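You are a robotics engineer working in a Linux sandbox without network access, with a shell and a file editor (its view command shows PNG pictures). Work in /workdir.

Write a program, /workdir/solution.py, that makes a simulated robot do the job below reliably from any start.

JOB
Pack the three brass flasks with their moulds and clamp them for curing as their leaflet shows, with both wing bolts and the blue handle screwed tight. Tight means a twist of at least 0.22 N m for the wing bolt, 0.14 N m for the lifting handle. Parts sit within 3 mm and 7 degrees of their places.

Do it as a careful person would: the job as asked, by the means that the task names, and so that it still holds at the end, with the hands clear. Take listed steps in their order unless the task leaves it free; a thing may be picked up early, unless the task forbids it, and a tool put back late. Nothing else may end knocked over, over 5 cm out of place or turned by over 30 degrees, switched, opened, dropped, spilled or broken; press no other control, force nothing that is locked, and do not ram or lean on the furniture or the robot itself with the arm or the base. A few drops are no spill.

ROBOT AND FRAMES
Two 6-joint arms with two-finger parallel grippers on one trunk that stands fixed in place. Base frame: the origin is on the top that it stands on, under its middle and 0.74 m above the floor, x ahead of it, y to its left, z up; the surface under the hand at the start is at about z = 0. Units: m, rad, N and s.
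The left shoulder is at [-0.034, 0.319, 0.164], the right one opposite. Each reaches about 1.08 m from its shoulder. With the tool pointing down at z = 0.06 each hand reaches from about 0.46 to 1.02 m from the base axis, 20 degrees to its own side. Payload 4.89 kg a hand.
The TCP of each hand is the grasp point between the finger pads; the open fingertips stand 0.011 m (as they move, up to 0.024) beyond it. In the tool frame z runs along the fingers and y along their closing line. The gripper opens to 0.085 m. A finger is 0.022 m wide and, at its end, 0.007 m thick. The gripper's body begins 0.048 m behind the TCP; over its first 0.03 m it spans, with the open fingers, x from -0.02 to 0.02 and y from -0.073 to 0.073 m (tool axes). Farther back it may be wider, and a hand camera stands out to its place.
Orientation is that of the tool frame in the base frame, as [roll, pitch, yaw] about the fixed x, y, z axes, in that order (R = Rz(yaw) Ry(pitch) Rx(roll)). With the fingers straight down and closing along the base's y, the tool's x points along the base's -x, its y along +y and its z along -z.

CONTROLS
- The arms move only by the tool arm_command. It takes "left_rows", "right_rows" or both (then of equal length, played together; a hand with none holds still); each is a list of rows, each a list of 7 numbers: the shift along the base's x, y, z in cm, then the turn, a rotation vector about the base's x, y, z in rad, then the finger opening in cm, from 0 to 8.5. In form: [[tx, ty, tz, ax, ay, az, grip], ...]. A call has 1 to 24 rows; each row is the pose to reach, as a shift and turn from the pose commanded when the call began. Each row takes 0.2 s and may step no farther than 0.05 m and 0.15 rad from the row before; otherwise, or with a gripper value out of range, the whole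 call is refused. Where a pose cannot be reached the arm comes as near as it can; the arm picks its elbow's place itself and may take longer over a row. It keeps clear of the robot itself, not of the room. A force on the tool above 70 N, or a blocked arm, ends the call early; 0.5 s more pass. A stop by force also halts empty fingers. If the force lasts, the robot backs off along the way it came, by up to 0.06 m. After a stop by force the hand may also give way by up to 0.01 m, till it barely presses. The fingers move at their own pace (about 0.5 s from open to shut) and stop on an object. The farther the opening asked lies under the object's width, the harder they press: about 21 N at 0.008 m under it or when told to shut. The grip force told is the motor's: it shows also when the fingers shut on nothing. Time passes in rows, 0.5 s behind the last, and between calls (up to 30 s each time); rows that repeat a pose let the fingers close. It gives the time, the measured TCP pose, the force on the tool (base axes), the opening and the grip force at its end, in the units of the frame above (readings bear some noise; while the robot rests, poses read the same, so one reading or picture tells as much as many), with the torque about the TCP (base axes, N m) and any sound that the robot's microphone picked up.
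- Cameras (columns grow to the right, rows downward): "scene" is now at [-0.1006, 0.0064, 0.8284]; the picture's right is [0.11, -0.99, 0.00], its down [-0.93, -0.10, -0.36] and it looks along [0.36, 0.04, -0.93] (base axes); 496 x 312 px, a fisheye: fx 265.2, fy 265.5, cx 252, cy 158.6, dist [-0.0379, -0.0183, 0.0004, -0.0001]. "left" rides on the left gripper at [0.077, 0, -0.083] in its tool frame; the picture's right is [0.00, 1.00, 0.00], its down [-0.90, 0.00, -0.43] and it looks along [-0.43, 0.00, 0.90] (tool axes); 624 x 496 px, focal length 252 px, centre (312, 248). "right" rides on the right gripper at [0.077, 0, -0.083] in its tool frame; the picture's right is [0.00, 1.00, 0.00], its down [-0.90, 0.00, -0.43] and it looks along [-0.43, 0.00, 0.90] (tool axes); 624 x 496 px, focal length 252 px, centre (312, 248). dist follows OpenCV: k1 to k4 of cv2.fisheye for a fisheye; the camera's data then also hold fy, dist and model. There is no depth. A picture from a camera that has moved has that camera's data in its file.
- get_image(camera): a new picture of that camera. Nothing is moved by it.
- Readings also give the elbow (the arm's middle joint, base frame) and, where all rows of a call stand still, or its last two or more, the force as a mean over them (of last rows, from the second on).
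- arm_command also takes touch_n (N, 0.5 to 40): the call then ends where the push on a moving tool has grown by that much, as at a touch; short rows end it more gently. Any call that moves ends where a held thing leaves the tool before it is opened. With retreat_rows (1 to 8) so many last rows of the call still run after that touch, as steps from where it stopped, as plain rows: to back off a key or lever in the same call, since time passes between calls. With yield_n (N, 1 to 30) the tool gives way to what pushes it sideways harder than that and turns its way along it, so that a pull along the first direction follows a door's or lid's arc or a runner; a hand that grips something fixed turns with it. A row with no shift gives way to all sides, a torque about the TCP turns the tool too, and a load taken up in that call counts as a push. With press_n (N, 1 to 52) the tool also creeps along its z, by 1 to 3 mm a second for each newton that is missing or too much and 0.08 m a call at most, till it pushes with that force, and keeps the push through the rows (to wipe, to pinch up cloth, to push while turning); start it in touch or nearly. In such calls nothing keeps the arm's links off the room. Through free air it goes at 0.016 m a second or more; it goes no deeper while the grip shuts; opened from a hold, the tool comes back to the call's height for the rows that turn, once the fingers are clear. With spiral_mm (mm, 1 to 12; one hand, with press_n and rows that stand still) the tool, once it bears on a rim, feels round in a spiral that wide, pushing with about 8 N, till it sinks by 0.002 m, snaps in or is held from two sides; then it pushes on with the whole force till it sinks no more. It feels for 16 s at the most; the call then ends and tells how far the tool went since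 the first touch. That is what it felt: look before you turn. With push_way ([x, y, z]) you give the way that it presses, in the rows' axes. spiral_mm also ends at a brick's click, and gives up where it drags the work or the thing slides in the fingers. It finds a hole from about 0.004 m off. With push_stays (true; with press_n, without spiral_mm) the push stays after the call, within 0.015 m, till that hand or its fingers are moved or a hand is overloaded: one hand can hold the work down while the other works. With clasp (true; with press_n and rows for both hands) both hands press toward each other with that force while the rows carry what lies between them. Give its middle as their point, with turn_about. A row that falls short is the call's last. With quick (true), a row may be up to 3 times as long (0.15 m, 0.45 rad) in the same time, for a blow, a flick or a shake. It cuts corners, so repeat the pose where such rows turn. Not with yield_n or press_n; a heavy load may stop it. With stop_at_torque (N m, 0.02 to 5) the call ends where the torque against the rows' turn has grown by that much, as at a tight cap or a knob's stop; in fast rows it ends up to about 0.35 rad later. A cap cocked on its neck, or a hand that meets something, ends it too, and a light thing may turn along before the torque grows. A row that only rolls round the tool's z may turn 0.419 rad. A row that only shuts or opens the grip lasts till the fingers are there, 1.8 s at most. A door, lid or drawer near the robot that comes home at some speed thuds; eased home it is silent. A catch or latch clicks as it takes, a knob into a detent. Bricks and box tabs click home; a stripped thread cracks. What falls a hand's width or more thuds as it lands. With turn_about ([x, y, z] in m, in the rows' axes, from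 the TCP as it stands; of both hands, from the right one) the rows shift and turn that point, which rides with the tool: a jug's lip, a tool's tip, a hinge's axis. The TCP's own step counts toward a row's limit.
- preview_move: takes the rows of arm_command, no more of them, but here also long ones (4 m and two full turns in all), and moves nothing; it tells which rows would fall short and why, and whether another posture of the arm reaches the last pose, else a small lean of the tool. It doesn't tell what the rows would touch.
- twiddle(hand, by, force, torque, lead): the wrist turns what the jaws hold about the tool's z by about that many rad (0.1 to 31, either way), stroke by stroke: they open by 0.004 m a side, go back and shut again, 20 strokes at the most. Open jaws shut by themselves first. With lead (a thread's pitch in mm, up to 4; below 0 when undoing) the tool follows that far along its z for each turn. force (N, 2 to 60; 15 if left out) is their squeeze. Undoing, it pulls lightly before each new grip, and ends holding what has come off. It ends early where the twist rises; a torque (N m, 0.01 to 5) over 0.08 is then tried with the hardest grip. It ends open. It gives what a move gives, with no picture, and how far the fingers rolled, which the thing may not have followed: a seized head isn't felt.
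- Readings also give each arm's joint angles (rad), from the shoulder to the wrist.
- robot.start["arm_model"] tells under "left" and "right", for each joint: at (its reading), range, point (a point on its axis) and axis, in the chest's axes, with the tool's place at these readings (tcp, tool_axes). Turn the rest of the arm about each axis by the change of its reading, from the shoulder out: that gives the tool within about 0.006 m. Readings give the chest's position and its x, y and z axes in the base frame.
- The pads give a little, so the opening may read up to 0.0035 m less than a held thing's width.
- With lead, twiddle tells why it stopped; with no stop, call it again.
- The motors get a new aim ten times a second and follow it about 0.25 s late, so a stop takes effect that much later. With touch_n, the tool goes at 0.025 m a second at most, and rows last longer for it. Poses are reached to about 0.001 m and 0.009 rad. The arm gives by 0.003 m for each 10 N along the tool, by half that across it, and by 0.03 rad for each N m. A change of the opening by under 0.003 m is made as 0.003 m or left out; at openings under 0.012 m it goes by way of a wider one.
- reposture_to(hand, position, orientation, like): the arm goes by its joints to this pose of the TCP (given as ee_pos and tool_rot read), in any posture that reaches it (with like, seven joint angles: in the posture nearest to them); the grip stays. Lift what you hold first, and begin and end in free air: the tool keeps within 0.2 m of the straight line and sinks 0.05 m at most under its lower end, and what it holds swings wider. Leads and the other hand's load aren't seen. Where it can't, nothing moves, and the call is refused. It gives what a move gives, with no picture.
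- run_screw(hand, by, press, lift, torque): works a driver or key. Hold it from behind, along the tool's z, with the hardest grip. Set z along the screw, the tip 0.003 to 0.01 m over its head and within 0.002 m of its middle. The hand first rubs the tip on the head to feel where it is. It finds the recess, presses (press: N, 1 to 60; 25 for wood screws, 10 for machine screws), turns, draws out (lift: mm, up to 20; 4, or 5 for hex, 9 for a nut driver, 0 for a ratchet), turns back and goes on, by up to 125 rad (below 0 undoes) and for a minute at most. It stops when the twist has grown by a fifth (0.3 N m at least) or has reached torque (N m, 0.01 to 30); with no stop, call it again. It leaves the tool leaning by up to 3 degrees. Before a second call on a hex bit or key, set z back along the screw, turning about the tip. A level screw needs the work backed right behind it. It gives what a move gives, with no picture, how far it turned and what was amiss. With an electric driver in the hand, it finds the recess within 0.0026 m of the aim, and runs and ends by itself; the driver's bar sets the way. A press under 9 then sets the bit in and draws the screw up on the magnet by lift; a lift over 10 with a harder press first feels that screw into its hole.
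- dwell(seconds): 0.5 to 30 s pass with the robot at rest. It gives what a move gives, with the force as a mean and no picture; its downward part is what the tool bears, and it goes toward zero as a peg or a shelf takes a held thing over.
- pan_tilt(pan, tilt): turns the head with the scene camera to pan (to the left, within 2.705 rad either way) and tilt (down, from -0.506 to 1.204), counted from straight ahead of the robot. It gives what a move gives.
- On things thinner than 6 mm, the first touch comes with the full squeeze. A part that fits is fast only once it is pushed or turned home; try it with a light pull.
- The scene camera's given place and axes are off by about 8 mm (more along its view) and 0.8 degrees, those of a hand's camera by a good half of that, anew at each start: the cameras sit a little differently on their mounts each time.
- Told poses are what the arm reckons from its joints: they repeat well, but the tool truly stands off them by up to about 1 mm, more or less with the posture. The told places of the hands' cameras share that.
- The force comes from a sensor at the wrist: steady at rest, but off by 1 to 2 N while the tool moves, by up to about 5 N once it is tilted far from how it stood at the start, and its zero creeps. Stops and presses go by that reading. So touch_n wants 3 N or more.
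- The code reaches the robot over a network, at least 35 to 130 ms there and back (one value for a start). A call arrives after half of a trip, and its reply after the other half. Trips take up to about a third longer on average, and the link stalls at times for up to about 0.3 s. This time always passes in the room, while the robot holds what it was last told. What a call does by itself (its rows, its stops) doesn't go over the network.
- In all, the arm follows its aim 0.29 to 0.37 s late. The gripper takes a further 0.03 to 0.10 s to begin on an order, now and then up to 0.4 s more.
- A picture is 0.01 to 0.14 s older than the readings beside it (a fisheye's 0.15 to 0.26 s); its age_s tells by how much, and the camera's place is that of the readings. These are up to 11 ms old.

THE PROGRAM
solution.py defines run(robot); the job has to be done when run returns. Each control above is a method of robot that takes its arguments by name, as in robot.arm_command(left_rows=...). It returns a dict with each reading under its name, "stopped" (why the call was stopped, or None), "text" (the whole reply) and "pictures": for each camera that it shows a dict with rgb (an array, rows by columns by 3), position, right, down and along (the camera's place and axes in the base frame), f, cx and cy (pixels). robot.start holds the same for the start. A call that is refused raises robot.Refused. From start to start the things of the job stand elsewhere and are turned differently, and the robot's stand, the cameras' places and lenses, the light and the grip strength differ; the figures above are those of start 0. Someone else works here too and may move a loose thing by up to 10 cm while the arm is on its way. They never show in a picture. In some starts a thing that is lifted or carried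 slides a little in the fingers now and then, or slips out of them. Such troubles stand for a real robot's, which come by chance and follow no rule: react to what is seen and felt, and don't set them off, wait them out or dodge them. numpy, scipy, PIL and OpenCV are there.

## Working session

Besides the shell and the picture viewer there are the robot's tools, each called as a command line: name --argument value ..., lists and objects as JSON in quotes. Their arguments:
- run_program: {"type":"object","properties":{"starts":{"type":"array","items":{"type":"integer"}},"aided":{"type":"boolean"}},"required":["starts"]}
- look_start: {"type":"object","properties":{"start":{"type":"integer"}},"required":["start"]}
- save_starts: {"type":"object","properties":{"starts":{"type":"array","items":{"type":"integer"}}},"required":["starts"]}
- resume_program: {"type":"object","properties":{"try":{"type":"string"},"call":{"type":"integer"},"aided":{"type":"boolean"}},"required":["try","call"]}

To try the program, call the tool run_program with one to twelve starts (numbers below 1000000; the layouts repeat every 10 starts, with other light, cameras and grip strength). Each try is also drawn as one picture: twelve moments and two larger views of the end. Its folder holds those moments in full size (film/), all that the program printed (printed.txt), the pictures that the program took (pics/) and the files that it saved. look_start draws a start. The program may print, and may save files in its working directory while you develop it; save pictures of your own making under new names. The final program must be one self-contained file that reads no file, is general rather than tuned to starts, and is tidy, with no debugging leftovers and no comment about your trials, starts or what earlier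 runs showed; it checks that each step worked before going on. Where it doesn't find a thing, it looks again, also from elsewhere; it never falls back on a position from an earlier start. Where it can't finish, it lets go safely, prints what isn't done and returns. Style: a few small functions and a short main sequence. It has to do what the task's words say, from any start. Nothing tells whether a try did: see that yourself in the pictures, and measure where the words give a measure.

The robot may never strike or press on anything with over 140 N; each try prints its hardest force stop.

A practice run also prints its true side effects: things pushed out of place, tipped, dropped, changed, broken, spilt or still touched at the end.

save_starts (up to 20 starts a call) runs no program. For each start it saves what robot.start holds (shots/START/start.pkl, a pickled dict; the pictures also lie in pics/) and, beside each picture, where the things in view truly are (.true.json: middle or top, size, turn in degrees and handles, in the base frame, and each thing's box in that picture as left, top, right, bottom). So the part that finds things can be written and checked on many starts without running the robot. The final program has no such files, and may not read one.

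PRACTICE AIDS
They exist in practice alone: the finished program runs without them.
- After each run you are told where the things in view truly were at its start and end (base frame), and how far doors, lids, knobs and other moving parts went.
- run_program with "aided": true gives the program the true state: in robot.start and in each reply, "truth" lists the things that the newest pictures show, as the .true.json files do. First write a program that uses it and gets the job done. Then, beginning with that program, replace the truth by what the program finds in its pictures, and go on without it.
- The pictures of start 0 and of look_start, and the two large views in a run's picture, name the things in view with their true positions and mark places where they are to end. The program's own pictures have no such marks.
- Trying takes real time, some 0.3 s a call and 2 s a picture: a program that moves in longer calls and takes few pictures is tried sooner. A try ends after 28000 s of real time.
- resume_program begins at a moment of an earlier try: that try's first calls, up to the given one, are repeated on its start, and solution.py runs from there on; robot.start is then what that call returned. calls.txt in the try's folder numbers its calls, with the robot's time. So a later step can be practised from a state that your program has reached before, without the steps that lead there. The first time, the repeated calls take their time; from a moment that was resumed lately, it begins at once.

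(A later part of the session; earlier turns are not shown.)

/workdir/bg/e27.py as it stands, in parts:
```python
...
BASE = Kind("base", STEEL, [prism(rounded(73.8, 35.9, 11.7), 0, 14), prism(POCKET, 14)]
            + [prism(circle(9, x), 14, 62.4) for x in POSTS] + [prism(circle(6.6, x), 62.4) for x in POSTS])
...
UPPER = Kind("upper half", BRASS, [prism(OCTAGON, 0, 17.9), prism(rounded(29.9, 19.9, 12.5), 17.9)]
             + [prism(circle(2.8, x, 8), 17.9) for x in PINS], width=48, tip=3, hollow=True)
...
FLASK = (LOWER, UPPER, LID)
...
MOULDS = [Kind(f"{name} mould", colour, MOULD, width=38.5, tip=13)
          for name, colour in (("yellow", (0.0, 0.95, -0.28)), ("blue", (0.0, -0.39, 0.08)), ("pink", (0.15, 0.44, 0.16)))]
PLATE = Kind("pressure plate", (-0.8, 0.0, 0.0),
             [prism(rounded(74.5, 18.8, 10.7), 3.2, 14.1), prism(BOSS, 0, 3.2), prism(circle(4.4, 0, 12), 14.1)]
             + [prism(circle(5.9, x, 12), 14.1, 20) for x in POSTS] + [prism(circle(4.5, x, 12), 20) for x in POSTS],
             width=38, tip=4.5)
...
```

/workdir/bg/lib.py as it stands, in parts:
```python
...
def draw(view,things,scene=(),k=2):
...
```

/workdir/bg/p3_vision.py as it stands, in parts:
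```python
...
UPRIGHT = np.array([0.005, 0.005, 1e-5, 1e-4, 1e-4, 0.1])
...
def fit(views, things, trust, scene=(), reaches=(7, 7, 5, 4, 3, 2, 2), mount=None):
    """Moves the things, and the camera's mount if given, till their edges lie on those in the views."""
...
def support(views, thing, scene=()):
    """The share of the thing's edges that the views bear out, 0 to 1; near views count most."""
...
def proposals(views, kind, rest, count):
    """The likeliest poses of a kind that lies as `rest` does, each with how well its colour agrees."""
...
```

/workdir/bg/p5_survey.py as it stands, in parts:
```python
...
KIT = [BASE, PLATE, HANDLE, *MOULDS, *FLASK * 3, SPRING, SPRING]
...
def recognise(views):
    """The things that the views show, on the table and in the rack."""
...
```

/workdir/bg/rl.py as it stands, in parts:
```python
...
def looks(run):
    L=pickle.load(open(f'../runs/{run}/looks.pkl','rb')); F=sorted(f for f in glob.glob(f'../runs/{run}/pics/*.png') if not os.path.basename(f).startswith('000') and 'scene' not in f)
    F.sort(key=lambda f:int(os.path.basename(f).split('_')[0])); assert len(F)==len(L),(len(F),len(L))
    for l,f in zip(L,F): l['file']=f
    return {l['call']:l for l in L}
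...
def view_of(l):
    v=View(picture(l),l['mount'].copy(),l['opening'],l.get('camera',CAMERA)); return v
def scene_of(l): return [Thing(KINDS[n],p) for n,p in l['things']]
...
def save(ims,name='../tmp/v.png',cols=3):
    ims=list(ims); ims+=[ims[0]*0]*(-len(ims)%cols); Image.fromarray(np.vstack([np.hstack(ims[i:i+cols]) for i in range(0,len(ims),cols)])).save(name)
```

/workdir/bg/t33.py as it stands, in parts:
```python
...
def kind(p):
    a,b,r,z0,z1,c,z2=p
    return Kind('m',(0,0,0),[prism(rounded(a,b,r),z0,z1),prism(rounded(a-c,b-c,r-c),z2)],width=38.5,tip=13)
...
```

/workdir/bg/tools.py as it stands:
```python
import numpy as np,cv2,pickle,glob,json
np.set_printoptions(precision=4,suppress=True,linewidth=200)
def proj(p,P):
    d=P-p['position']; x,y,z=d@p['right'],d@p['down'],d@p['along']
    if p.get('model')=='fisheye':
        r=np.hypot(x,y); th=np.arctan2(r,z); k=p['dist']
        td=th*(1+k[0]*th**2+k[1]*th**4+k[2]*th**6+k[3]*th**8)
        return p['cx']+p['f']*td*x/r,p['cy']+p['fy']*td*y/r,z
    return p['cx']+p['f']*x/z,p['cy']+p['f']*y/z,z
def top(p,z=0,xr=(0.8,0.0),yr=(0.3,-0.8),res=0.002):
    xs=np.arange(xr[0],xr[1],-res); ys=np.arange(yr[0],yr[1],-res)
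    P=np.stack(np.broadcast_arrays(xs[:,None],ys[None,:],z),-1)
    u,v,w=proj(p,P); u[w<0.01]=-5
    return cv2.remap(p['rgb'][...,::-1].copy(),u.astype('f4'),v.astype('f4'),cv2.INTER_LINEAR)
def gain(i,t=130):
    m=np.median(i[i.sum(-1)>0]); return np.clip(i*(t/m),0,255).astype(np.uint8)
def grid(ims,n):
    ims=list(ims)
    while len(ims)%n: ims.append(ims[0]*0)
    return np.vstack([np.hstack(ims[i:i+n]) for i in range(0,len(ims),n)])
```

```bash
cd /workdir/dev; sed -n 295,328p p6_job.py; cat hooks.py; cat rl.py; cat ed.py build.sh resume.sh; ls ../runs | tail -15
```

```text
def sight_load(view, load):
    """Measures how a load lies in the fingers: as it was gripped, unless it has clearly slipped."""
    gripped = view.tool @ load.pose
    held, score = best_fit([view], load.kind, [gripped], AS_GRIPPED, [])
    slips = slipped(view.tool, load, (-5, 0, 5), (0, 4, 9), (-16, -8, -3, 0, 3, 8, 16))
    slid, better = best_fit([view], load.kind, slips, SLIPPED, [])
    change = offset(gripped, slid.pose)
    has_slipped = better > score + 0.1 and (abs(change[2]) > LEAST_SLIP or norm(change[3:]) > 2 * DEG)
    if max(score, better) < (0.57 if has_slipped else 0.45):
        raise Failed(f"the {load.kind.name} has shifted in the fingers")
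    load.pose = inv(view.tool) @ (slid if has_slipped else held).pose


def collar_near(bench, place):
    """Where the plate's collar nearest to a place is, seen from above."""
    collars = apply(topping(bench)[0].pose, np.outer(POSTS, [MM, 0, 0]))[:, :2]
    return collars[norm(collars - place[:2], axis=1).argmin()]


def side_vantages(arm):
    """Poses from which the other camera sees the foot of a held bolt, as nearly along the closing line as may be."""
    foot, yaw = (arm.aim @ arm.load.pose)[:3, 3], heading(arm.aim) / DEG
    return [vantages(foot, distance, [(yaw + way * angle, tilt)])[0] for angle, way, distance, tilt
            in itertools.product((90, 105, 75, 120, 60, 140, 40), (1, -1), (0.3, 0.27, 0.33, 0.36), (40, 25, 55))]


def sight_bolt(bench, arm, own):
    """Measures how a bolt hangs. The other camera sees its swing from the side; the plate ties the two views together."""
    bolt = own.tool @ arm.load.pose
    (aside,) = views_from(bench, bench.other(arm), side_vantages(arm), 1)
    rest(bench, bench.other(arm))
    refit_stack([own], bench, Thing(BOLT, bolt))
    plate, _ = best_fit([aside], as_one(topping(bench)), [np.eye(4)], UPRIGHT, [])


# ================================================================ development hooks
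import pickle as _pk, traceback as _tb, base64 as _b64
np.set_printoptions(precision=1, suppress=True, linewidth=250)
_LOG, _LOOKS, _S = open("log.txt", "w", buffering=1), [], dict(calls=0, clock=0.0, truth=[], bench=None, step=0, skip=0, packed=[])
def _log(*a): print("%4d %6.1f" % (_S["calls"], _S["clock"]), *a, file=_LOG)
def _name(a): return a.kind.name if isinstance(a, Thing) else a.name if isinstance(a, Kind) else a.side if isinstance(a, Arm) else "%.3g" % a if isinstance(a, (int, float)) else ""
def _d(a, b): d = offset(a, b); return np.r_[d[:3] * 1000, d[3:] / DEG]
def _truth(thing):
    key = {"lower half": "lower", "upper half": "upper", "pressure plate": "plate", "wing bolt": "bolt"}.get(thing.kind.name, thing.kind.name.split()[-1])
    c = apply(thing.pose, np.array([0, 0, .013 if key == "mould" else thing.kind.points[:, 2].max() / 2]))
    T = [t for t in _S["truth"] if key in t["name"] and (key == "base" or "base" not in t["name"])]
    if not T: return ""
    t = min(T, key=lambda t: norm(np.array(t["centre"]) - c))
    if norm(np.array(t["centre"]) - c) > .03: return ""
    return "err %s yaw %.1f tilt %s" % ((c - t["centre"]) * 1000, (heading(thing.pose) / DEG - t["yaw"] + 45) % 90 - 45, t.get("tilt"))
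class _Robot:
    def __init__(s, r): s.r, s.start, s.Refused = r, r.start, r.Refused
    def __getattr__(s, n):
        def call(**k):
            r = getattr(s.r, n)(**k); _S["calls"] += 1; _S["clock"] = r.get("clock", _S["clock"])
            if n == "get_image" and r.get("truth"): _S["truth"] = r["truth"]["things"] if isinstance(r["truth"], dict) else r["truth"]
            if n == "arm_command":
                side = "left" if "left_rows" in k else "right"
                odd = [l[:260] for l in r["text"].splitlines() if not l.startswith(("clock", "left_", "right_", "chest", "head", "left joints", "right joints", "stopped", "truth"))]
                if odd or r["stopped"] and "as much as was asked" not in r["stopped"]: _log("   !", side, (r["stopped"] or "")[:200] * ("as much as was asked" not in (r["stopped"] or "")), odd, r[side + "_force"])
            return r
        return call
def _wrap(name, after=None, before=None):
    f = globals()[name]
    def g(*a, **k):
        b = before(*a) if before else None
        try: r = f(*a, **k)
        except Failed as e:
            if after: _log(name, *map(_name, a), "FAILED", e)
            raise
        if after: _log(name, *[n for n in map(_name, a) if n], after(r, b, *a))
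        return r
    globals()[name] = g
_look = Arm.look
def _lk(arm):
    v = _look(arm); b = _S["bench"]
    _LOOKS.append(dict(call=_S["calls"], side=arm.side, mount=arm.mount.copy(), camera=arm.camera, opening=float(arm.read("grip_width")), tool=v.tool, aim=arm.aim, things=[(t.kind.name, t.pose) for t in b.things], packed=[b.things.index(t) for t in b.packed], load=arm.load and (arm.load.kind.name, arm.load.pose), truth=_S["truth"]))
    _pk.dump(_LOOKS, open("looks.pkl", "wb")); return v
Arm.look = _lk
_wrap("calibrate", lambda r, _, b, a, *v: a.mount * 1000)
_wrap("recognise", lambda r, _, v: "%d views, missing %s" % (len(v), [k.name for k in missing(r)]))
def _tl(t): return np.arccos(np.clip(t.pose[2, 2], -1, 1)) / DEG
_wrap("examine", lambda r, _, v, g, sc: "%d views %.2f at %s tilt %.0f %s" % (len(v), r[1], r[0].middle * 1000, _tl(r[0]), _truth(r[0])))
_wrap("find_again", lambda r, _, b, t, v: "from %s to %s tilt %.0f fallen %s %s" % (t.place * 1000, r.place * 1000, _tl(r), r.has_fallen, _truth(r)))
_wrap("lay_down", lambda r, _, b, a, g, *x: "at %s tilt %.0f" % (g[:3, 3] * 1000, _tl(Thing(None, g))))
_wrap("take", lambda r, _, b, t, p: "%s cost %.1f tilt %.0f aside %.0f w %.4f g %.1f" % (p.arm.side, p.cost, np.arccos(-p.arm.aim[2, 2] * .9999) / DEG, p.grip.aside * 1000, p.arm.read("grip_width"), p.arm.read("grasp_force")))
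def _mid(t, p): return p @ shift(*t.kind.points.mean(0))
_wrap("refit", lambda r, p, v, t, sc, *l: "%s+%d s %.2f moved %s %s" % (t[0].kind.name, len(t) - 1, support(v, Thing(as_one(t), np.eye(4)), [x for x in sc if x not in t]), _d(_mid(t[0], p), _mid(t[0], t[0].pose))[[0, 1, 5]], _truth(t[0])), lambda v, t, *a: t[0].pose)
_bf = best_fit
def best_fit(*a):
    r = _bf(*a); _S["fits"] = _S.get("fits", [])[-1:] + [r]; return r
_wrap("sight_load", lambda r, p, v, l: "s %.2f/%.2f slid %s (free %s) %s" % (*[f[1] for f in _S["fits"]], _d(np.eye(4), inv(p) @ l.pose)[:5], _d(np.eye(4), inv(v.tool @ p) @ _S["fits"][1][0].pose)[[0, 2, 4]], _truth(Thing(l.kind, v.tool @ l.pose))), lambda v, l: l.pose)
_wrap("sight_spring", lambda r, p, v, l: "s %.2f/%.2f slid %s %s" % (*[f[1] for f in _S["fits"]], _d(np.eye(4), inv(p) @ l.pose)[:5], _truth(Thing(l.kind, v.tool @ l.pose))), lambda v, l: l.pose)
_wrap("has_taken_hold", lambda r, _, a, w: "%s" % r)
_wrap("set_down", lambda r, _, b, a, g: "%s miss %s F %s" % (r, a.load and _d(g, a.pose @ a.load.pose), a.read("force")))
_wrap("find_screw", lambda r, p, v, t: "s %.2f moved %s %s" % (_S["fits"][-1][1], _d(p, t.pose)[[0, 1, 5]], _truth(t)), lambda v, t: t.pose)
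_wrap("insert", lambda r, _, b, k, seat: "on seat %s on base %s" % (_d(seat(), r.pose)[[0, 1, 5]], _d(b.packed[0].pose, r.pose)[[0, 1, 5]]), lambda b, k, seat: _save(b, k.name))
_roll = Arm.roll
def _rl(a, angle, *r, **k):
    _roll(a, angle, *r, **k)
    if angle > 0 and a.gripping: _S.setdefault("T", []).append("%.0f" % (a.read("ft_torque")[2] * 100)); _S["end"] = "at %s F %s w %.1f g %.0f" % (a.pose[:3, 3] * 1000, a.read("force"), a.read("grip_width") * 1000, a.read("grasp_force"))
Arm.roll = _rl
_wrap("stroke", lambda r, i, a, *_: "idle %.0f/%.0f %s %s" % (i * 100, a.read("ft_torque")[2] * 100, " ".join(_S.pop("T")), _S["end"]), lambda a, *_: a.read("ft_torque")[2])
def _yaws(b, arm):
    arm.look(); B = [t for t in _S["truth"] if "base" in t["name"]] or [dict(centre=b.packed[0].place, yaw=heading(b.packed[0].pose) / DEG)]; B = B[0]; p = np.array(B["centre"])
    return "base %.0f,%.0f " % tuple(p[:2] * 1000) + " ".join("%d:%.0f,%.0f/%.0f" % (round(t["centre"][2] * 1000), *((t["centre"] - p)[:2] * 1000), (t["yaw"] - B["yaw"] + 90) % 180 - 90) for t in sorted(_S["truth"], key=lambda t: t["centre"][2]) if norm(t["centre"][:2] - p[:2]) < .02 and "mould" not in t["name"] and "base" not in t["name"] and "handle" not in t["name"])
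_wrap("tighten", lambda r, n, b, *a: _yaws(b, b.left) if _S["truth"] and n < _S["calls"] else "", lambda b, t, q: (b.torques[t] < q and _save(b, "tighten"), _S["calls"])[1])
_wrap("square_up", lambda r, _, b, *a: _yaws(b, b.left) if _S["truth"] else "", lambda b, *a: _save(b, "square up"))
_wrap("put_back", lambda r, _, b, *a: "")
_wrap("recover", lambda r, _, b: [(t.kind.name[:5], (t.place * 1000).round().tolist(), round(np.arccos(min(t.pose[2, 2], 1)) / DEG)) for t in b.things if t not in b.packed and (t.pose[2, 2] < .999 or t.place[2] > .005)], lambda b: _save(b, "recover"))
def _save(b, what):
    _pk.dump(dict(things=[(t.kind.name, t.pose) for t in b.things], packed=[b.things.index(t) for t in b.packed], room=b.room, arms=[(x.mount, x.bias, x.aim, x.opening) for x in b.arms], work=[(b.strokes[t], b.torques[t]) for t in b.packed], seat=b.next_seat, edge=b.left_edge, fallen=[t.has_fallen for t in b.things], unsure=[(b.things.index(t) if t in b.things else -1, t.kind.name, t.pose) for t in b.unsure]), open("state%04d.pkl" % _S["calls"], "wb"))
    _log("==", what)
_init = Bench.__init__
def _bi(b, robot): _init(b, robot); _S["bench"] = b
Bench.__init__ = _bi
def _resume(blob, calls):
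    st = _pk.loads(_b64.b64decode(blob)); K = {k.name: k for k in [*KIT, BOLT, RACK]}
    def sv(b):
        b.things = [Thing(K[n], p) for n, p in st["things"]]; b.packed = [b.things[i] for i in st["packed"]]; b.room = st["room"]
        for x, (m, bias, aim, op) in zip(b.arms, st["arms"]): x.mount, x.aim, x.opening = m, aim, op; x.bias = bias if np.shape(bias) == (3,) else np.zeros(3)
        for t, (n, q) in zip(b.packed, st.get("work", [])): b.strokes[t], b.torques[t] = n, q
        if st.get("expected"): b.next_seat = st["expected"][1]; b.unsure = {Thing(K[n.name], shift(.3, 0, 0)) for n in missing(b.things)}
        else:
            b.next_seat, b.left_edge = st["seat"], st["edge"]; b.unsure = {b.things[i] if i >= 0 else Thing(K[n], p) for i, n, p in st["unsure"]}
            for t, f in zip(b.things, st["fallen"]): t.has_fallen = f
        b.first_views = [View(p, b.left.mount, WIDE, b.left.camera) for p in [dict(p, rgb=cv2.imdecode(np.frombuffer(p["rgb"], "u1"), 1)) for p in st.get("pics", [])]]
        _S.update(calls=calls)
        if b.unsure:
            pc = pack_and_clamp
            def once(b):
                if _S.pop("fresh", 0): raise Failed("resumed")
                return pc(b)
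            _S["fresh"] = 1; globals()["pack_and_clamp"] = once
    globals()["survey"] = sv; globals()["unfold"] = lambda b: None
_run = run
def run(robot):
    try: _run(_Robot(robot))
    except Exception: _log(_tb.format_exc()); raise
    finally: _log("end")
_play = Arm.play
def _pl(a, steps, **k):
    goal = moved(a.aim, steps[-1])
    try: return _play(a, steps, **k)
    except Failed as e:
        _log("   play failed:", e, "miss", _d(goal, a.pose), "F", a.read("force"), "at", a.pose[:3, 3] * 1000, "q", a.joints.round(2).tolist(), _S.pop("T", "")); raise
Arm.play = _pl
_wrap("sight_bolt", lambda r, p, b, a, v: "s %.2f change %s other %s %s" % (min(f[1] for f in _S["fits"]), _d(a.pose @ p, a.pose @ a.load.pose), b.other(a).side, _truth(Thing(BOLT, a.pose @ a.load.pose))), lambda b, a, v: a.load.pose)
_wrap("draw_out", lambda r, _, b, a, p: "%s from %s to %s" % (a.side, p[4][:3, 3] * 1000, p[5][:3, 3] * 1000))
def _trace(name):
    f = globals()[name]
    def g(*a):
        try: return f(*a)
        except Failed: raise
        except Exception: _log("CRASH", _tb.format_exc()); raise
    globals()[name] = g
_trace("persist")
from t11 import *
import glob
from PIL import Image
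def looks(run):
    L=pickle.load(open(f'../runs/{run}/looks.pkl','rb')); F=sorted(f for f in glob.glob(f'../runs/{run}/pics/*.png') if not os.path.basename(f).startswith('000') and 'scene' not in f)
    F.sort(key=lambda f:int(os.path.basename(f).split('_')[0])); assert len(F)==len(L),(len(F),len(L))
    for l,f in zip(L,F): l['file']=f
    return {l['call']:l for l in L}
def picture(l):
    p=json.load(open(l['file'][:-3]+'json')); p['rgb']=np.array(Image.open(l['file']).convert('RGB')); return p
def view_of(l):
    v=View(picture(l),l['mount'].copy(),l['opening'],l.get('camera',CAMERA)); return v
def scene_of(l): return [Thing(KINDS[n],p) for n,p in l['things']]
def held_of(l): return Thing(KINDS[l['load'][0]],l['tool']@l['load'][1])
def d6(a,b): d=offset(a,b); return np.r_[d[:3]*1000,d[3:]/DEG].round(1)
def crop(im,v,p,k,w=150,h=150):
    u=(v.pixels(np.array(p))*k).astype(int); x=np.clip(u[0]-w*k//2,0,im.shape[1]-w*k); y=np.clip(u[1]-h*k//2,0,im.shape[0]-h*k); return im[y:y+h*k,x:x+w*k]
def save(ims,name='../tmp/v.png',cols=3):
    ims=list(ims); ims+=[ims[0]*0]*(-len(ims)%cols); Image.fromarray(np.vstack([np.hstack(ims[i:i+cols]) for i in range(0,len(ims),cols)])).save(name)
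def sub(f,a,b,n=1):
    s=open(f).read(); assert s.count(a)>=1,(f,a); open(f,'w').write(s.replace(a,b) if n==0 else s.replace(a,b,n))
def between(f,a,b,new):
    s=open(f).read(); i=s.index(a); j=s.index(b,i) if b else len(s); open(f,'w').write(s[:i]+new+s[j:])
P1,P2,P3,P4,P5,P6='p1_geometry.py p2_shapes.py p3_vision.py p4_motion.py p5_survey.py p6_job.py'.split()
cd /workdir/dev; cat p1_geometry.py p2_shapes.py p3_vision.py p4_motion.py p5_survey.py p6_job.py $* > ../solution.py; python3 -m py_compile ../solution.py && wc -l ../solution.py; rm -rf ../__pycache__
# resume.sh RUN STATE_NO CALL [extra.py]
cd /workdir/dev; python3 -c "
import base64,pickle,glob,json,cv2,numpy as np,os
from PIL import Image
st=pickle.load(open('../runs/$1/state%04d.pkl'%$2,'rb')); s='$1'.split('_')[1]
run=[r for r in sorted(glob.glob('../runs/*_'+s)) if os.path.exists(r+'/log.txt') and 'recognise' in open(r+'/log.txt').read()[:200]][-1]
F=sorted(f for f in glob.glob(run+'/pics/*left.png') if not os.path.basename(f).startswith('000'))[:6]
st['pics']=[dict(json.load(open(f[:-3]+'json')),rgb=cv2.imencode('.jpg',np.array(Image.open(f).convert('RGB')),[1,80])[1].tobytes()) for f in F]
print('_resume(%r,$3)'%base64.b64encode(pickle.dumps(st)))" > _res.py; bash build.sh hooks.py _res.py $4
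041_start49
044_start2
044_start42
045_start42
045_start44
045_start46
045_start50
045_start51
045_start52
045_start53
045_start55
045_start56
045_start57
045_start58
045_start59
```

```bash
cd /workdir/runs/045_start51; ls; head -c 7000 log.txt; echo; cat printed.txt | head -40
```

```text
calls.txt
film
film.png
log.txt
looks.pkl
pics
printed.txt
solution.py
state0040.pkl
state0044.pkl
state0211.pkl
state0337.pkl
state0501.pkl
state0609.pkl
state0754.pkl
state0910.pkl
  16   25.5 recognise 6 views, missing []
  27   60.6 calibrate left [ 6.2 -1.5  2.7 -7.9 11.1 -7.6  2. ]
  40   94.4 calibrate right [-3.1  2.6 -0.5 -2.7  0.3 -3.6  0.1]
  40   94.4 == lower half
  44  107.9 refit    0.5 FAILED the lower half is not where it should be
  44  107.9 take  lower half  FAILED the lower half is not where it should be
  44  107.9 insert  lower half  FAILED the lower half is not where it should be
  44  107.9 == recover
  66  146.0 refit 0.3 base+0 s 0.64 moved [-0.1  0.  -0. ] 
  76  195.4 examine wing bolt 4 views 0.39 at [463.8 241.8  94. ] tilt 33 
  84  232.2 examine wing bolt 4 views 0.42 at [ 471.  -308.7   73.1] tilt 4 
  94  277.6 examine wing bolt 4 views 0.33 at [ 272.8 -151.6   99.3] tilt 36 
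 102  319.3 examine wing bolt 4 views 0.40 at [ 520.4 -103.1   31.2] tilt 92 
 111  358.3 examine wing bolt 4 views 0.52 at [ 529.1 -150.2    8.5] tilt 90 
 120  398.1 examine wing bolt 4 views 0.37 at [295.3 -54.7 144. ] tilt 30 
 137  483.9 examine wing bolt 4 views 0.49 at [528.8   4.7   5.1] tilt 90 
 146  521.3 examine wing bolt 4 views 0.35 at [443.3 256.1 123.1] tilt 3 
 163  600.1 examine wing bolt 4 views 0.34 at [397.4 320.9 159.1] tilt 13 
 172  636.1 examine wing bolt 4 views 0.34 at [ 222.4 -167.1   30.1] tilt 94 
 190  729.6 examine wing bolt 4 views 0.53 at [ 529.2 -114.3    7.4] tilt 89 
 211  818.9 examine wing bolt 4 views 0.31 at [383.3 348.9 110.6] tilt 39 
 211  818.9 find_again  wing bolt  FAILED the wing bolt is not to be found
 211  818.9 recover  FAILED the wing bolt is not to be found
 211  818.9 == recover
 234  873.2 refit 0.3 base+0 s 0.61 moved [-0.3 -0.2  0. ] 
 243  901.4 examine spring 4 views 0.55 at [471.4  11.8  12.5] tilt 5 
 252  921.2 examine spring 4 views 0.00 at [ 268.1 -151.8   24.9] tilt 0 
 270  969.7 examine spring 4 views 0.30 at [484.7 347.7   9.3] tilt 33 
 280  997.3 examine spring 4 views 0.30 at [256.1 208.3  20.2] tilt 21 
 290 1021.1 examine spring 4 views 0.13 at [491.5 198.4  16. ] tilt 80 
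 310 1074.8 examine spring 4 views 0.26 at [239.8 241.6  34.5] tilt 88 
 320 1097.1 examine spring 4 views 0.34 at [235.5 241.7  26.4] tilt 23 
 337 1154.1 find_again  spring  FAILED the spring is not to be found
 337 1154.1 recover  FAILED the spring is not to be found
 337 1154.1 == recover
 359 1207.5 refit 0.3 base+0 s 0.61 moved [-0.  -0.2  0. ] 
 368 1235.7 examine spring 4 views 0.58 at [471.1  12.   12.9] tilt 3 
 368 1235.7 find_again spring from [467.6  16.7  -0. ] to [471.  12.  -0.] tilt 0 fallen False 
 377 1269.0 examine lower half 4 views 0.49 at [269.7  76.5   9.4] tilt 0 
 377 1269.0 find_again lower half from [266.5  -2.8  -0. ] to [269.4  76.8  -0. ] tilt 0 fallen False 
 385 1308.3 examine wing bolt 4 views 0.39 at [ 465.3 -302.9   72.8] tilt 2 
 395 1348.7 examine wing bolt 4 views 0.31 at [ 269.7 -153.    80.7] tilt 4 
 403 1384.1 examine wing bolt 4 views 0.50 at [ 529.1 -148.4    8.2] tilt 88 
 412 1421.5 examine wing bolt 4 views 0.38 at [323.3 -14.4 116.3] tilt 37 
 422 1461.3 examine wing bolt 4 views 0.33 at [226.5 -16.9  93.3] tilt 34 
 441 1543.1 examine wing bolt 4 views 0.33 at [428.2 249.5 103.9] tilt 5 
 449 1576.0 examine wing bolt 4 views 0.51 at [ 528.9 -146.7    8.7] tilt 89 
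 467 1657.0 examine wing bolt 4 views 0.33 at [427.  272.6  86.1] tilt 25 
 475 1690.1 examine wing bolt 4 views 0.53 at [ 529.1 -122.9    7.8] tilt 87 
 492 1784.1 examine wing bolt 4 views 0.32 at [ 217.8 -162.5   36.2] tilt 87 
 501 1818.2 find_again  wing bolt  FAILED the wing bolt is not to be found
 501 1818.2 recover  FAILED the wing bolt is not to be found
 501 1818.2 == recover
 522 1883.7 refit 0.3 base+0 s 0.63 moved [-0.2 -0.3 -0. ] 
 530 1923.6 examine wing bolt 4 views 0.51 at [ 529.4 -107.5    6.6] tilt 91 
 539 1956.4 examine wing bolt 4 views 0.40 at [ 468.4 -308.7   73.6] tilt 3 
 549 1997.4 examine wing bolt 4 views 0.31 at [ 269.7 -153.1   80.2] tilt 4 
 558 2037.4 examine wing bolt 4 views 0.42 at [401.9 253.  212.9] tilt 26 
 566 2070.5 examine wing bolt 4 views 0.46 at [ 528.8 -116.3    8.7] tilt 89 
 574 2103.5 examine wing bolt 4 views 0.45 at [ 529.8 -140.6    6.7] tilt 91 
 609 2275.2 find_again  wing bolt  FAILED the wing bolt is not to be found
 609 2275.2 recover  FAILED the wing bolt is not to be found
 609 2275.2 == recover
 632 2343.3 refit 0.3 base+0 s 0.62 moved [-0.1 -0.4  0. ] 
 640 2381.7 examine wing bolt 4 views 0.40 at [ 461.  -303.3   73.3] tilt 5 
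 650 2421.5 examine wing bolt 4 views 0.31 at [ 269.6 -153.6   80.7] tilt 4 
 658 2454.7 examine wing bolt 4 views 0.51 at [ 527.8 -116.7   10. ] tilt 87 
 666 2486.5 examine wing bolt 4 views 0.51 at [ 529.  -136.8    8.6] tilt 90 
 675 2521.7 examine wing bolt 4 views 0.45 at [304.2 -37.  170.7] tilt 3 
 693 2599.2 examine wing bolt 4 views 0.26 at [ 66.8 -29.2  86.6] tilt 3 
 711 2682.4 examine wing bolt 4 views 0.34 at [395.  319.8 160.7] tilt 17 
 720 2719.3 examine wing bolt 4 views 0.31 at [ 222.1 -161.5   30.6] tilt 89 
 728 2754.1 examine wing bolt 4 views 0.54 at [ 528.5 -123.2    9.2] tilt 89 
 754 2891.5 examine wing bolt 4 views 0.50 at [ 530.  -164.2    6.7] tilt 89 
 754 2891.5 find_again  wing bolt  FAILED the wing bolt is not to be found
 754 2891.5 recover  FAILED the wing bolt is not to be found
 754 2891.5 == recover
 775 2947.1 refit 0.3 base+0 s 0.62 moved [-0.2 -0.2 -0. ] 
 783 2986.1 examine wing bolt 4 views 0.40 at [ 464.4 -302.7   72.8] tilt 2 
 793 3026.8 examine wing bolt 4 views 0.31 at [ 285.6 -149.    83.4] tilt 42 
 801 3062.6 examine wing bolt 4 views 0.48 at [ 528.6 -111.8    8.7] tilt 88 
 810 3100.4 examine wing bolt 4 views 0.35 at [443.  253.1 115.1] tilt 24 
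 819 3136.7 examine wing bolt 4 views 0.50 at [ 529.6 -147.7    7. ] tilt 89 
 836 3212.9 examine wing bolt 4 views 0.34 at [ 51.7 -23.3  89.1] tilt 40 
 845 3249.1 examine wing bolt 4 views 0.38 at [445.3 253.  148.3] tilt 3 
 862 3328.2 examine wing bolt 4 views 0.51 at [ 528.5 -122.5    9.3] tilt 88 
 871 3369.8 examine wing bolt 4 views 0.40 at [404.4 321.4 197.9] tilt 32 
 889 3461.9 examine wing bolt 4 views 0.32 at [ 221.3 -161.6   31.3] tilt 91 
 902 3508.7 examine wing bolt 4 views 0.37 at [364.8 345.2 101.1] tilt 35 
 910 3540.5 find_again  wing bolt  FAILED the wing bolt is not to be found
 910 3540.5 recover  FAILED the wing bolt is not to be found
 910 3540.5 == recover
 932 3607.3 refit 0.3 base+0 s 0.62 moved [-0.2 -0.1  0.1] 
 947 3663.7 examine wing bolt 4 views 0.44 at [ 470.9 -308.7   72.8] tilt 3 
 957 3705.0 examine wing bolt 4 views 0.30 at [ 266.7 -153.2   77.6] tilt 6 
 980 3803.2 examine wing bolt 4 views 0.37 at [444.2 253.7 112.6] tilt 12 
 997 3882.3 examine wing bolt 4 views 0.34 at [ 222.7 -165.9   29.4] tilt 93 
1008 3929.2 examine wing bolt 4 views 0.39 at [353.2 354.9 100.8] tilt 32 
1025 4020.2 examine wing bolt 4 views 0.53 at [ 528.9 -146.3    8.2] tilt 88 
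1033 4055.2 examine wing bolt 4 views 0.40 at [ 515.2 -108.7   25.8] tilt 90 
1042 4091.0 examine wing bolt 4 views 0.44 a
Looking again: the lower half is not where it should be.
Looking again: the wing bolt is not to be found.
Looking again: the spring is not to be found.
Looking again: the wing bolt is not to be found.
Looking again: the wing bolt is not to be found.
Looking again: the wing bolt is not to be found.
Looking again: the wing bolt is not to be found.
Looking again: the wing bolt is not to be found.
Stopped: too many mishaps in one step. Not in place: pressure plate, handle, yellow mould, blue mould, pink mould, lower half, upper half, lid, lower half, upper half, lid, lower half, upper half, lid, spring, spring, wing bolt, wing bolt. In place but not tight: nothing.
```

```bash
cd /workdir/dev; cat t11.py | head -40; cat > t93.py <<'EOF'
from rl import *
import sys
L=looks('045_start51')
ks=sorted(L)[:16]
print([(k,L[k]['side']) for k in ks])
left=[k for k in ks if L[k]['side']=='left'][:11]
l=L[44] if 44 in L else L[43]
print(L[left[-1]]['camera'][:3,3])
sc=scene_of(L[sorted(L)[16]])
ims=[]
for k in left[:6]:
    v=view_of(L[k]); v.mount=L[sorted(L)[16]]['mount'] if L[sorted(L)[16]]['side']=='left' else v.mount
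    print(k,[ '%s %.2f'%(t.kind.name[:5],support([v],t,sc)) for t in sc])
EOF
python3 t93.py; grep -n "def draw" -A14 t11.py lib.py vis.py tools.py | head -40
```

```text
from t10 import *
import lib
KINDS={k.name:k for k in [*KIT,BOLT,RACK]}
def load(s,R):
    b=R.bench=Bench(R); T,b.room=pickle.load(open(f'../tmp/world{s}.pkl','rb')); b.things=[Thing(KINDS[n],p) for n,p in T]; b.packed=b.loose(BASE); return b
class V: pass
def look(arm): v=V(); v.tool=arm.aim; return v
def sb(bench,arm,own):
    v=views_from(bench, bench.other(arm), side_vantages(arm), 1)[0]; rest(bench,bench.other(arm))
    out.append('side%+.0f'%(((heading(v.tool)-heading(arm.aim))/DEG+180)%360-180))
def stub():
    sd=lib.set_down; lib.set_down=lambda *a:sd(*a) or True
    Arm.look=look; lib.visible_edges=lambda *a:[]; Arm.press=lambda a,**k:None; lib.sight_load=lib.sight_spring=lambda v,l:None; lib.find_screw=lambda v,t:None; lib.sight_bolt=sb; lib.fit=lambda *a,**k:None; lib.support=lambda *a,**k:1
    def sv(b): room=b.room; b.room=Bench(b.left.robot).room; travel(b,b.left,OVERVIEW[0]); b.right.sweep(b.right.joints,READY); rest(b,b.right); b.room=room; rest(b,b.left); out.append('rv%d'%len(views_from(b,b.right,vantages(b.packed[0].place),9)))
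    lib.survey=sv; su=lib.views_of_stack; lib.views_of_stack=lambda b,n:(lambda v:out.append("sv"+",".join("%.0f"%(heading(x.tool)/DEG%360) for x in v)) or v)(su(b,n)); lib.recover=lambda b:b.unsure.clear()
    n=[0]; do=lib.draw_out
    def draw_out(b,arm,path):
        t=min(b.things,key=lambda t:norm(t.place[:2]-path[4][:2,3])); w=(path[5]-path[4])[:3,3]; do(b,arm,path); t.pose=shift(*w*(1-.012/norm(w)))@t.pose; out.append('DRAW%s%s yaw%.0f tilt%.0f'%(arm.side[0],w.round(3),heading(path[0])/DEG,np.arccos(-path[0][2,2])/DEG))
    lib.draw_out=draw_out
    def st(arm,kind,angle,torque,free):
        arm.roll(angle,0); n[0]+=1; return n[0]%2==0
    lib.stroke=st
    tk=lib.take
    def take(b,t,p):
        sp=Space(b,p.arm,REST[b.other(p.arm).side]); g=p.grip; tl=np.arcsin(-g.pose[0,2]); d=(g.pose-grip_on(t.kind,tl))[:3,3]*1000; pin=sp.pinch_at(approach(t.pose@g.spin@g.pose,g.aside),hand_spheres(g.opening))
        out.append(t.kind.name[:3]+('R' if p.arm.side=='right' else '')+('%+.0f'%(tl/DEG) if abs(tl)>.01 else '')+('x%.0f'%d[0] if abs(d[0])>1 else '')+('s' if g.aside else '')+('^' if d[2]>1 else '')+('n' if g.opening<t.kind.width+.008 else '')+('(%.0f)'%pin if pin>2.5 else ''))
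        return tk(b,t,p)
    lib.take=take; tg=lib.reach_screw
    def gs(b,t): a,x=tg(b,t); out.append('turn:'+a.side[0]); return a,x
    lib.reach_screw=gs
out=[]
if __name__=='__main__':
  stub()
  for s in map(int,sys.argv[1:]):
    R=Fake(s); b=load(s,R); out.clear(); t0=time.time()
    try: lib.survey(b); persist(b,pack_and_clamp,lib.recover); res='ok'
    except Failed as e: res='FAIL '+str(e)
    print(s,res,'t %.0f cpu %.0f'%(R.t,time.time()-t0),' '.join(out),flush=True)
[(6, 'left'), (8, 'left'), (10, 'left'), (12, 'left'), (14, 'left'), (16, 'left'), (19, 'left'), (21, 'left'), (23, 'left'), (25, 'left'), (27, 'left'), (30, 'right'), (34, 'right'), (37, 'right'), (40, 'right'), (44, 'left')]
[ 0.0768  0.     -0.0831]
6 ['lower 0.48', 'press 0.40', 'upper 0.52', 'lower 0.44', 'upper 0.57', 'lower 0.47', 'base 0.44', 'lid 0.50', 'lid 0.54', 'sprin 0.36', 'lid 0.39', 'upper 0.50', 'sprin 0.46', 'pink  0.17', 'blue  0.40', 'handl 0.37', 'yello 0.29', 'rack 0.20', 'wing  0.40', 'wing  0.37']
8 ['lower 0.47', 'press 0.38', 'upper 0.48', 'lower 0.42', 'upper 0.55', 'lower 0.46', 'base 0.37', 'lid 0.50', 'lid 0.56', 'sprin 0.06', 'lid 0.51', 'upper 0.49', 'sprin 0.09', 'pink  0.27', 'blue  0.29', 'handl 0.38', 'yello 0.31', 'rack 0.25', 'wing  0.48', 'wing  0.41']
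10 ['lower 0.48', 'press 0.37', 'upper 0.39', 'lower 0.00', 'upper 0.46', 'lower 0.00', 'base 0.38', 'lid 0.46', 'lid 0.49', 'sprin 0.00', 'lid 0.52', 'upper 0.41', 'sprin 0.00', 'pink  0.00', 'blue  0.00', 'handl 0.34', 'yello 0.00', 'rack 0.23', 'wing  0.31', 'wing  0.81']
12 ['lower 0.00', 'press 0.00', 'upper 0.00', 'lower 0.00', 'upper 0.00', 'lower 0.00', 'base 0.00', 'lid 0.00', 'lid 0.43', 'sprin 0.00', 'lid 0.41', 'upper 0.26', 'sprin 0.00', 'pink  0.00', 'blue  0.00', 'handl 0.31', 'yello 0.00', 'rack 0.31', 'wing  0.30', 'wing  0.28']
14 ['lower 0.33', 'press 0.41', 'upper 0.67', 'lower 0.46', 'upper 0.39', 'lower 0.57', 'base 0.32', 'lid 0.49', 'lid 0.52', 'sprin 0.09', 'lid 0.34', 'upper 0.40', 'sprin 0.12', 'pink  0.29', 'blue  0.33', 'handl 0.24', 'yello 0.26', 'rack 0.26', 'wing  0.43', 'wing  0.43']
16 ['lower 0.34', 'press 0.37', 'upper 0.50', 'lower 0.34', 'upper 0.56', 'lower 0.46', 'base 0.33', 'lid 0.34', 'lid 0.62', 'sprin 0.09', 'lid 0.37', 'upper 0.39', 'sprin 0.09', 'pink  0.17', 'blue  0.22', 'handl 0.36', 'yello 0.36', 'rack 0.26', 'wing  0.43', 'wing  0.85']
t11.py:17:    def draw_out(b,arm,path):
t11.py-18-        t=min(b.things,key=lambda t:norm(t.place[:2]-path[4][:2,3])); w=(path[5]-path[4])[:3,3]; do(b,arm,path); t.pose=shift(*w*(1-.012/norm(w)))@t.pose; out.append('DRAW%s%s yaw%.0f tilt%.0f'%(arm.side[0],w.round(3),heading(path[0])/DEG,np.arccos(-path[0][2,2])/DEG))
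t11.py-19-    lib.draw_out=draw_out
t11.py-20-    def st(arm,kind,angle,torque,free):
t11.py-21-        arm.roll(angle,0); n[0]+=1; return n[0]%2==0
t11.py-22-    lib.stroke=st
t11.py-23-    tk=lib.take
t11.py-24-    def take(b,t,p):
t11.py-25-        sp=Space(b,p.arm,REST[b.other(p.arm).side]); g=p.grip; tl=np.arcsin(-g.pose[0,2]); d=(g.pose-grip_on(t.kind,tl))[:3,3]*1000; pin=sp.pinch_at(approach(t.pose@g.spin@g.pose,g.aside),hand_spheres(g.opening))
t11.py-26-        out.append(t.kind.name[:3]+('R' if p.arm.side=='right' else '')+('%+.0f'%(tl/DEG) if abs(tl)>.01 else '')+('x%.0f'%d[0] if abs(d[0])>1 else '')+('s' if g.aside else '')+('^' if d[2]>1 else '')+('n' if g.opening<t.kind.width+.008 else '')+('(%.0f)'%pin if pin>2.5 else ''))
t11.py-27-        return tk(b,t,p)
t11.py-28-    lib.take=take; tg=lib.reach_screw
t11.py-29-    def gs(b,t): a,x=tg(b,t); out.append('turn:'+a.side[0]); return a,x
t11.py-30-    lib.reach_screw=gs
t11.py-31-out=[]
--
lib.py:16:def draw(view,things,scene=(),k=2):
lib.py-17-    im=np.clip(np.exp(np.dstack([view.colours[...,0]+view.colours[...,1]/2.4+view.colours[...,2]/3.6,view.colours[...,0]-view.colours[...,2]/1.8,view.colours[...,0]-view.colours[...,1]/2.4+view.colours[...,2]/3.6]))*135-12,0,255).astype('u1')
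lib.py-18-    im=cv2.resize(im,None,fx=k,fy=k,interpolation=cv2.INTER_CUBIC)
lib.py-19-    for t in things:
lib.py-20-        ix=visible_edges(view,t,scene)
lib.py-21-        if len(ix):
lib.py-22-            for u in view.pixels(apply(t.pose,t.kind.points[ix])): 
lib.py-23-                x,y=int(round((u[0]+.5)*k-.5)),int(round((u[1]+.5)*k-.5)); im[y:y+2,x:x+2]=(255,0,255)
lib.py-24-    return im
```

```bash
cd /workdir/runs; for r in 04[1-5]_start*; do echo $r $(grep calibrate $r/log.txt | cut -c12-); done
```

```text
041_start40 calibrate left [ 3.7 -2.6 0.6 -7.5 10.8 -7.8 1.6] calibrate right [-2.8 -4.1 1.6 0.8 -2.7 -8. 0.2]
041_start41 calibrate left [ -0.5 -1.2 7.9 -0.4 7.3 -11.7 1.4] calibrate right [ 1.2 5.4 -0.8 1.3 -1.1 -7. -0.1]
041_start42
041_start43 calibrate left [-0. 3.5 0.2 3.7 6. 0.7 1.3] calibrate right [-1.2 -1.1 -9.3 -7.7 -0.2 6.4 0.1]
041_start44
041_start45 calibrate left [ 1. 1.7 -5.5 -7.7 -1.6 0. 1.3] calibrate right [ 2.4 -1.7 -6. -1.6 1.7 0.4 0.2]
041_start46 calibrate left [-2.7 -1. -5. -0.9 -0.9 -3.6 0.9] calibrate right [-3. 7.5 -8.3 2.1 -6.9 8.6 0.6]
041_start47 calibrate left [ 1.1 -0.7 -6.1 0.9 7.5 -5. 1.7] calibrate right [-4.3 1.4 -5.8 0.7 8.4 2.3 0.2]
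041_start48 calibrate left [ 2.7 -4.3 15.5 -5.4 1.9 -7.5 2.4] calibrate right [-2.6 -1.8 -5.2 -3.1 -2.8 -7.5 -0.2]
041_start49 calibrate left [-5.6 -5.4 3.9 -1.6 6.9 -1.8 1.1] calibrate right [ 1.5 -0.3 -11.7 -4.4 8.2 1.1 -0.2]
044_start2
044_start42
045_start42 calibrate left [ 1.3 -1.5 -14.8 -4.8 -4.5 6.4 2. ] calibrate right [-8.4 0.7 6.7 -5.5 15.1 6.8 1.1]
045_start44 calibrate left [ -1.7 -0.3 -11.7 2.4 2.1 -4.1 2.1] calibrate right [ 1.8 0.9 1. 2.7 5.5 -12.9 -0.1]
045_start46 calibrate left [-2.7 -0.7 -5.2 -0.9 -1.2 -3. 0.4] calibrate right [-2.8 7.4 -8.4 1.7 -7.8 10.5 0.4]
045_start50 calibrate left [ 2.5 -3. 13.7 0.3 -4. 0.3 0.9] calibrate right [ -3.9 -0.3 -0.7 -2. 1.3 -10.1 0.3]
045_start51 calibrate left [ 6.2 -1.5 2.7 -7.9 11.1 -7.6 2. ] calibrate right [-3.1 2.6 -0.5 -2.7 0.3 -3.6 0.1]
045_start52 calibrate left [-1.9 0.1 3.2 6.7 2.4 -1.9 1. ] calibrate right [ 0. 0.2 -4.7 2.4 3.5 1.8 0.1]
045_start53 calibrate left [-2.3 -0.3 -0.8 8.6 0.9 1.5 0.9] calibrate right [-3.1 0.5 1.7 -3.6 -2.8 -0.3 0.1]
045_start55 calibrate left [ 0.1 -1.6 -5.1 -3.9 -6.6 -3.1 1.2] calibrate right [ 4.4 -1.2 3.5 -8.7 2.3 -6.5 -0. ]
045_start56 calibrate left [-2.2 0. 1.3 -4.7 -7.3 10.2 1.3] calibrate right [-1.6 1.3 -2.2 -1.9 -7.7 -5.7 0.6]
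045_start57 calibrate left [-2. -5.4 -7.6 -2. -0.8 -1.8 1.4] calibrate right [-2.3 -4.2 -8.9 -2.3 -4.2 4.5 0.3]
045_start58 calibrate left [ 0.2 -5.7 4. 2.2 6.3 0.2 1.1] calibrate right [ 1. 1. -15. -11.6 0.6 3.7 0.1]
045_start59 calibrate left [-2.8 -1.4 -6.7 3.2 0.7 8.8 1.9] calibrate right [ 0.1 -2.5 -5.1 -11. 0.9 -5.2 0.2]grep: 044_start2/log.txt: No such file or directory
grep: 044_start42/log.txt: No such file or directory
```

```bash
cd /workdir/dev; cat > t93.py <<'EOF'
from rl import *
import sys
np.set_printoptions(precision=1,suppress=True,linewidth=200)
run=sys.argv[1]
L=looks(run)
ks=[k for k in sorted(L) if L[k]['side']=='left'][:11]
mount=np.zeros(7)
V=[view_of(L[k]) for k in ks]
for v in V: v.mount=mount
views=V[:6]
t0=time.time()
anchors = [thing for kind in (BASE, PLATE, UPPER, *MOULDS[1:]) for thing, _ in proposals(views, kind, np.eye(4), KIT.count(kind))]
print([(a.kind.name[:5],(a.place*1000).round()[:2].tolist()) for a in anchors])
fit(views, anchors, UPRIGHT, anchors, (9, 9, 7, 6, 5, 4, 3, 3), mount)
print('anch',mount*1000,[ '%.2f'%support(views,a,anchors) for a in anchors],time.time()-t0)
things=recognise(views)
flat = [thing for thing in things if thing.kind in (BASE, PLATE, *FLASK)]
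def rep(n): print(n,mount*1000,'%.2f'%np.median([support(V,t,things) for t in flat]),['%.2f'%np.median([s for t in flat if (s:=support([v],t,things))>0] or [0]) for v in V],'%.0f'%(time.time()-t0))
rep('rec')
fit(V, flat, UPRIGHT * 0.001, things, (12, 9, 7, 6, 5, 4), mount); rep('a')
fit(V, flat, UPRIGHT, things, (7, 6, 5, 4, 3, 2, 2, 2), mount); rep('b')
for i in range(3):
    fit(V, flat, UPRIGHT, things, (12,12,9,9,7, 6, 5, 4, 3, 2, 2, 2), mount); rep('c')
save([draw(v,things,things,1) for v in V[:9]])
EOF
python3 t93.py 045_start51
```

```text
[('base', [262.0, -162.0]), ('press', [354.0, -146.0]), ('upper', [450.0, -80.0]), ('upper', [338.0, -326.0]), ('upper', [136.0, -274.0]), ('blue ', [392.0, 132.0]), ('pink ', [160.0, 78.0])]
anch [ 5.5 -5.3  1.5 -9.6  4.8 -9.   2.1] ['0.62', '0.63', '0.66', '0.62', '0.62', '0.48', '0.52'] 4.256589412689209
rec [ 5.5 -5.3  1.5 -9.6  4.8 -9.   2.1] 0.46 ['0.55', '0.69', '0.73', '0.67', '0.45', '0.46', '0.52', '0.47', '0.44', '0.29', '0.30'] 14
a [ 3.9 -5.4  2.6 -9.5  9.2 -7.8  3.4] 0.47 ['0.55', '0.65', '0.68', '0.76', '0.47', '0.46', '0.40', '0.45', '0.60', '0.33', '0.30'] 16
b [ 6.2 -1.5  2.7 -7.9 11.1 -7.6  2. ] 0.61 ['0.65', '0.71', '0.74', '0.72', '0.75', '0.73', '0.67', '0.68', '0.63', '0.51', '0.36'] 19
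c [ 7.5  0.1  2.9 -5.7 10.2 -8.3  1.3] 0.73 ['0.68', '0.75', '0.79', '0.77', '0.78', '0.75', '0.73', '0.70', '0.70', '0.69', '0.71'] 22
c [ 7.5  0.1  2.9 -5.7 10.2 -8.3  1.3] 0.73 ['0.68', '0.75', '0.79', '0.77', '0.78', '0.75', '0.73', '0.70', '0.70', '0.69', '0.71'] 26
c [ 7.5  0.1  2.9 -5.7 10.2 -8.3  1.3] 0.73 ['0.68', '0.75', '0.79', '0.77', '0.78', '0.75', '0.73', '0.70', '0.70', '0.69', '0.71'] 29
```

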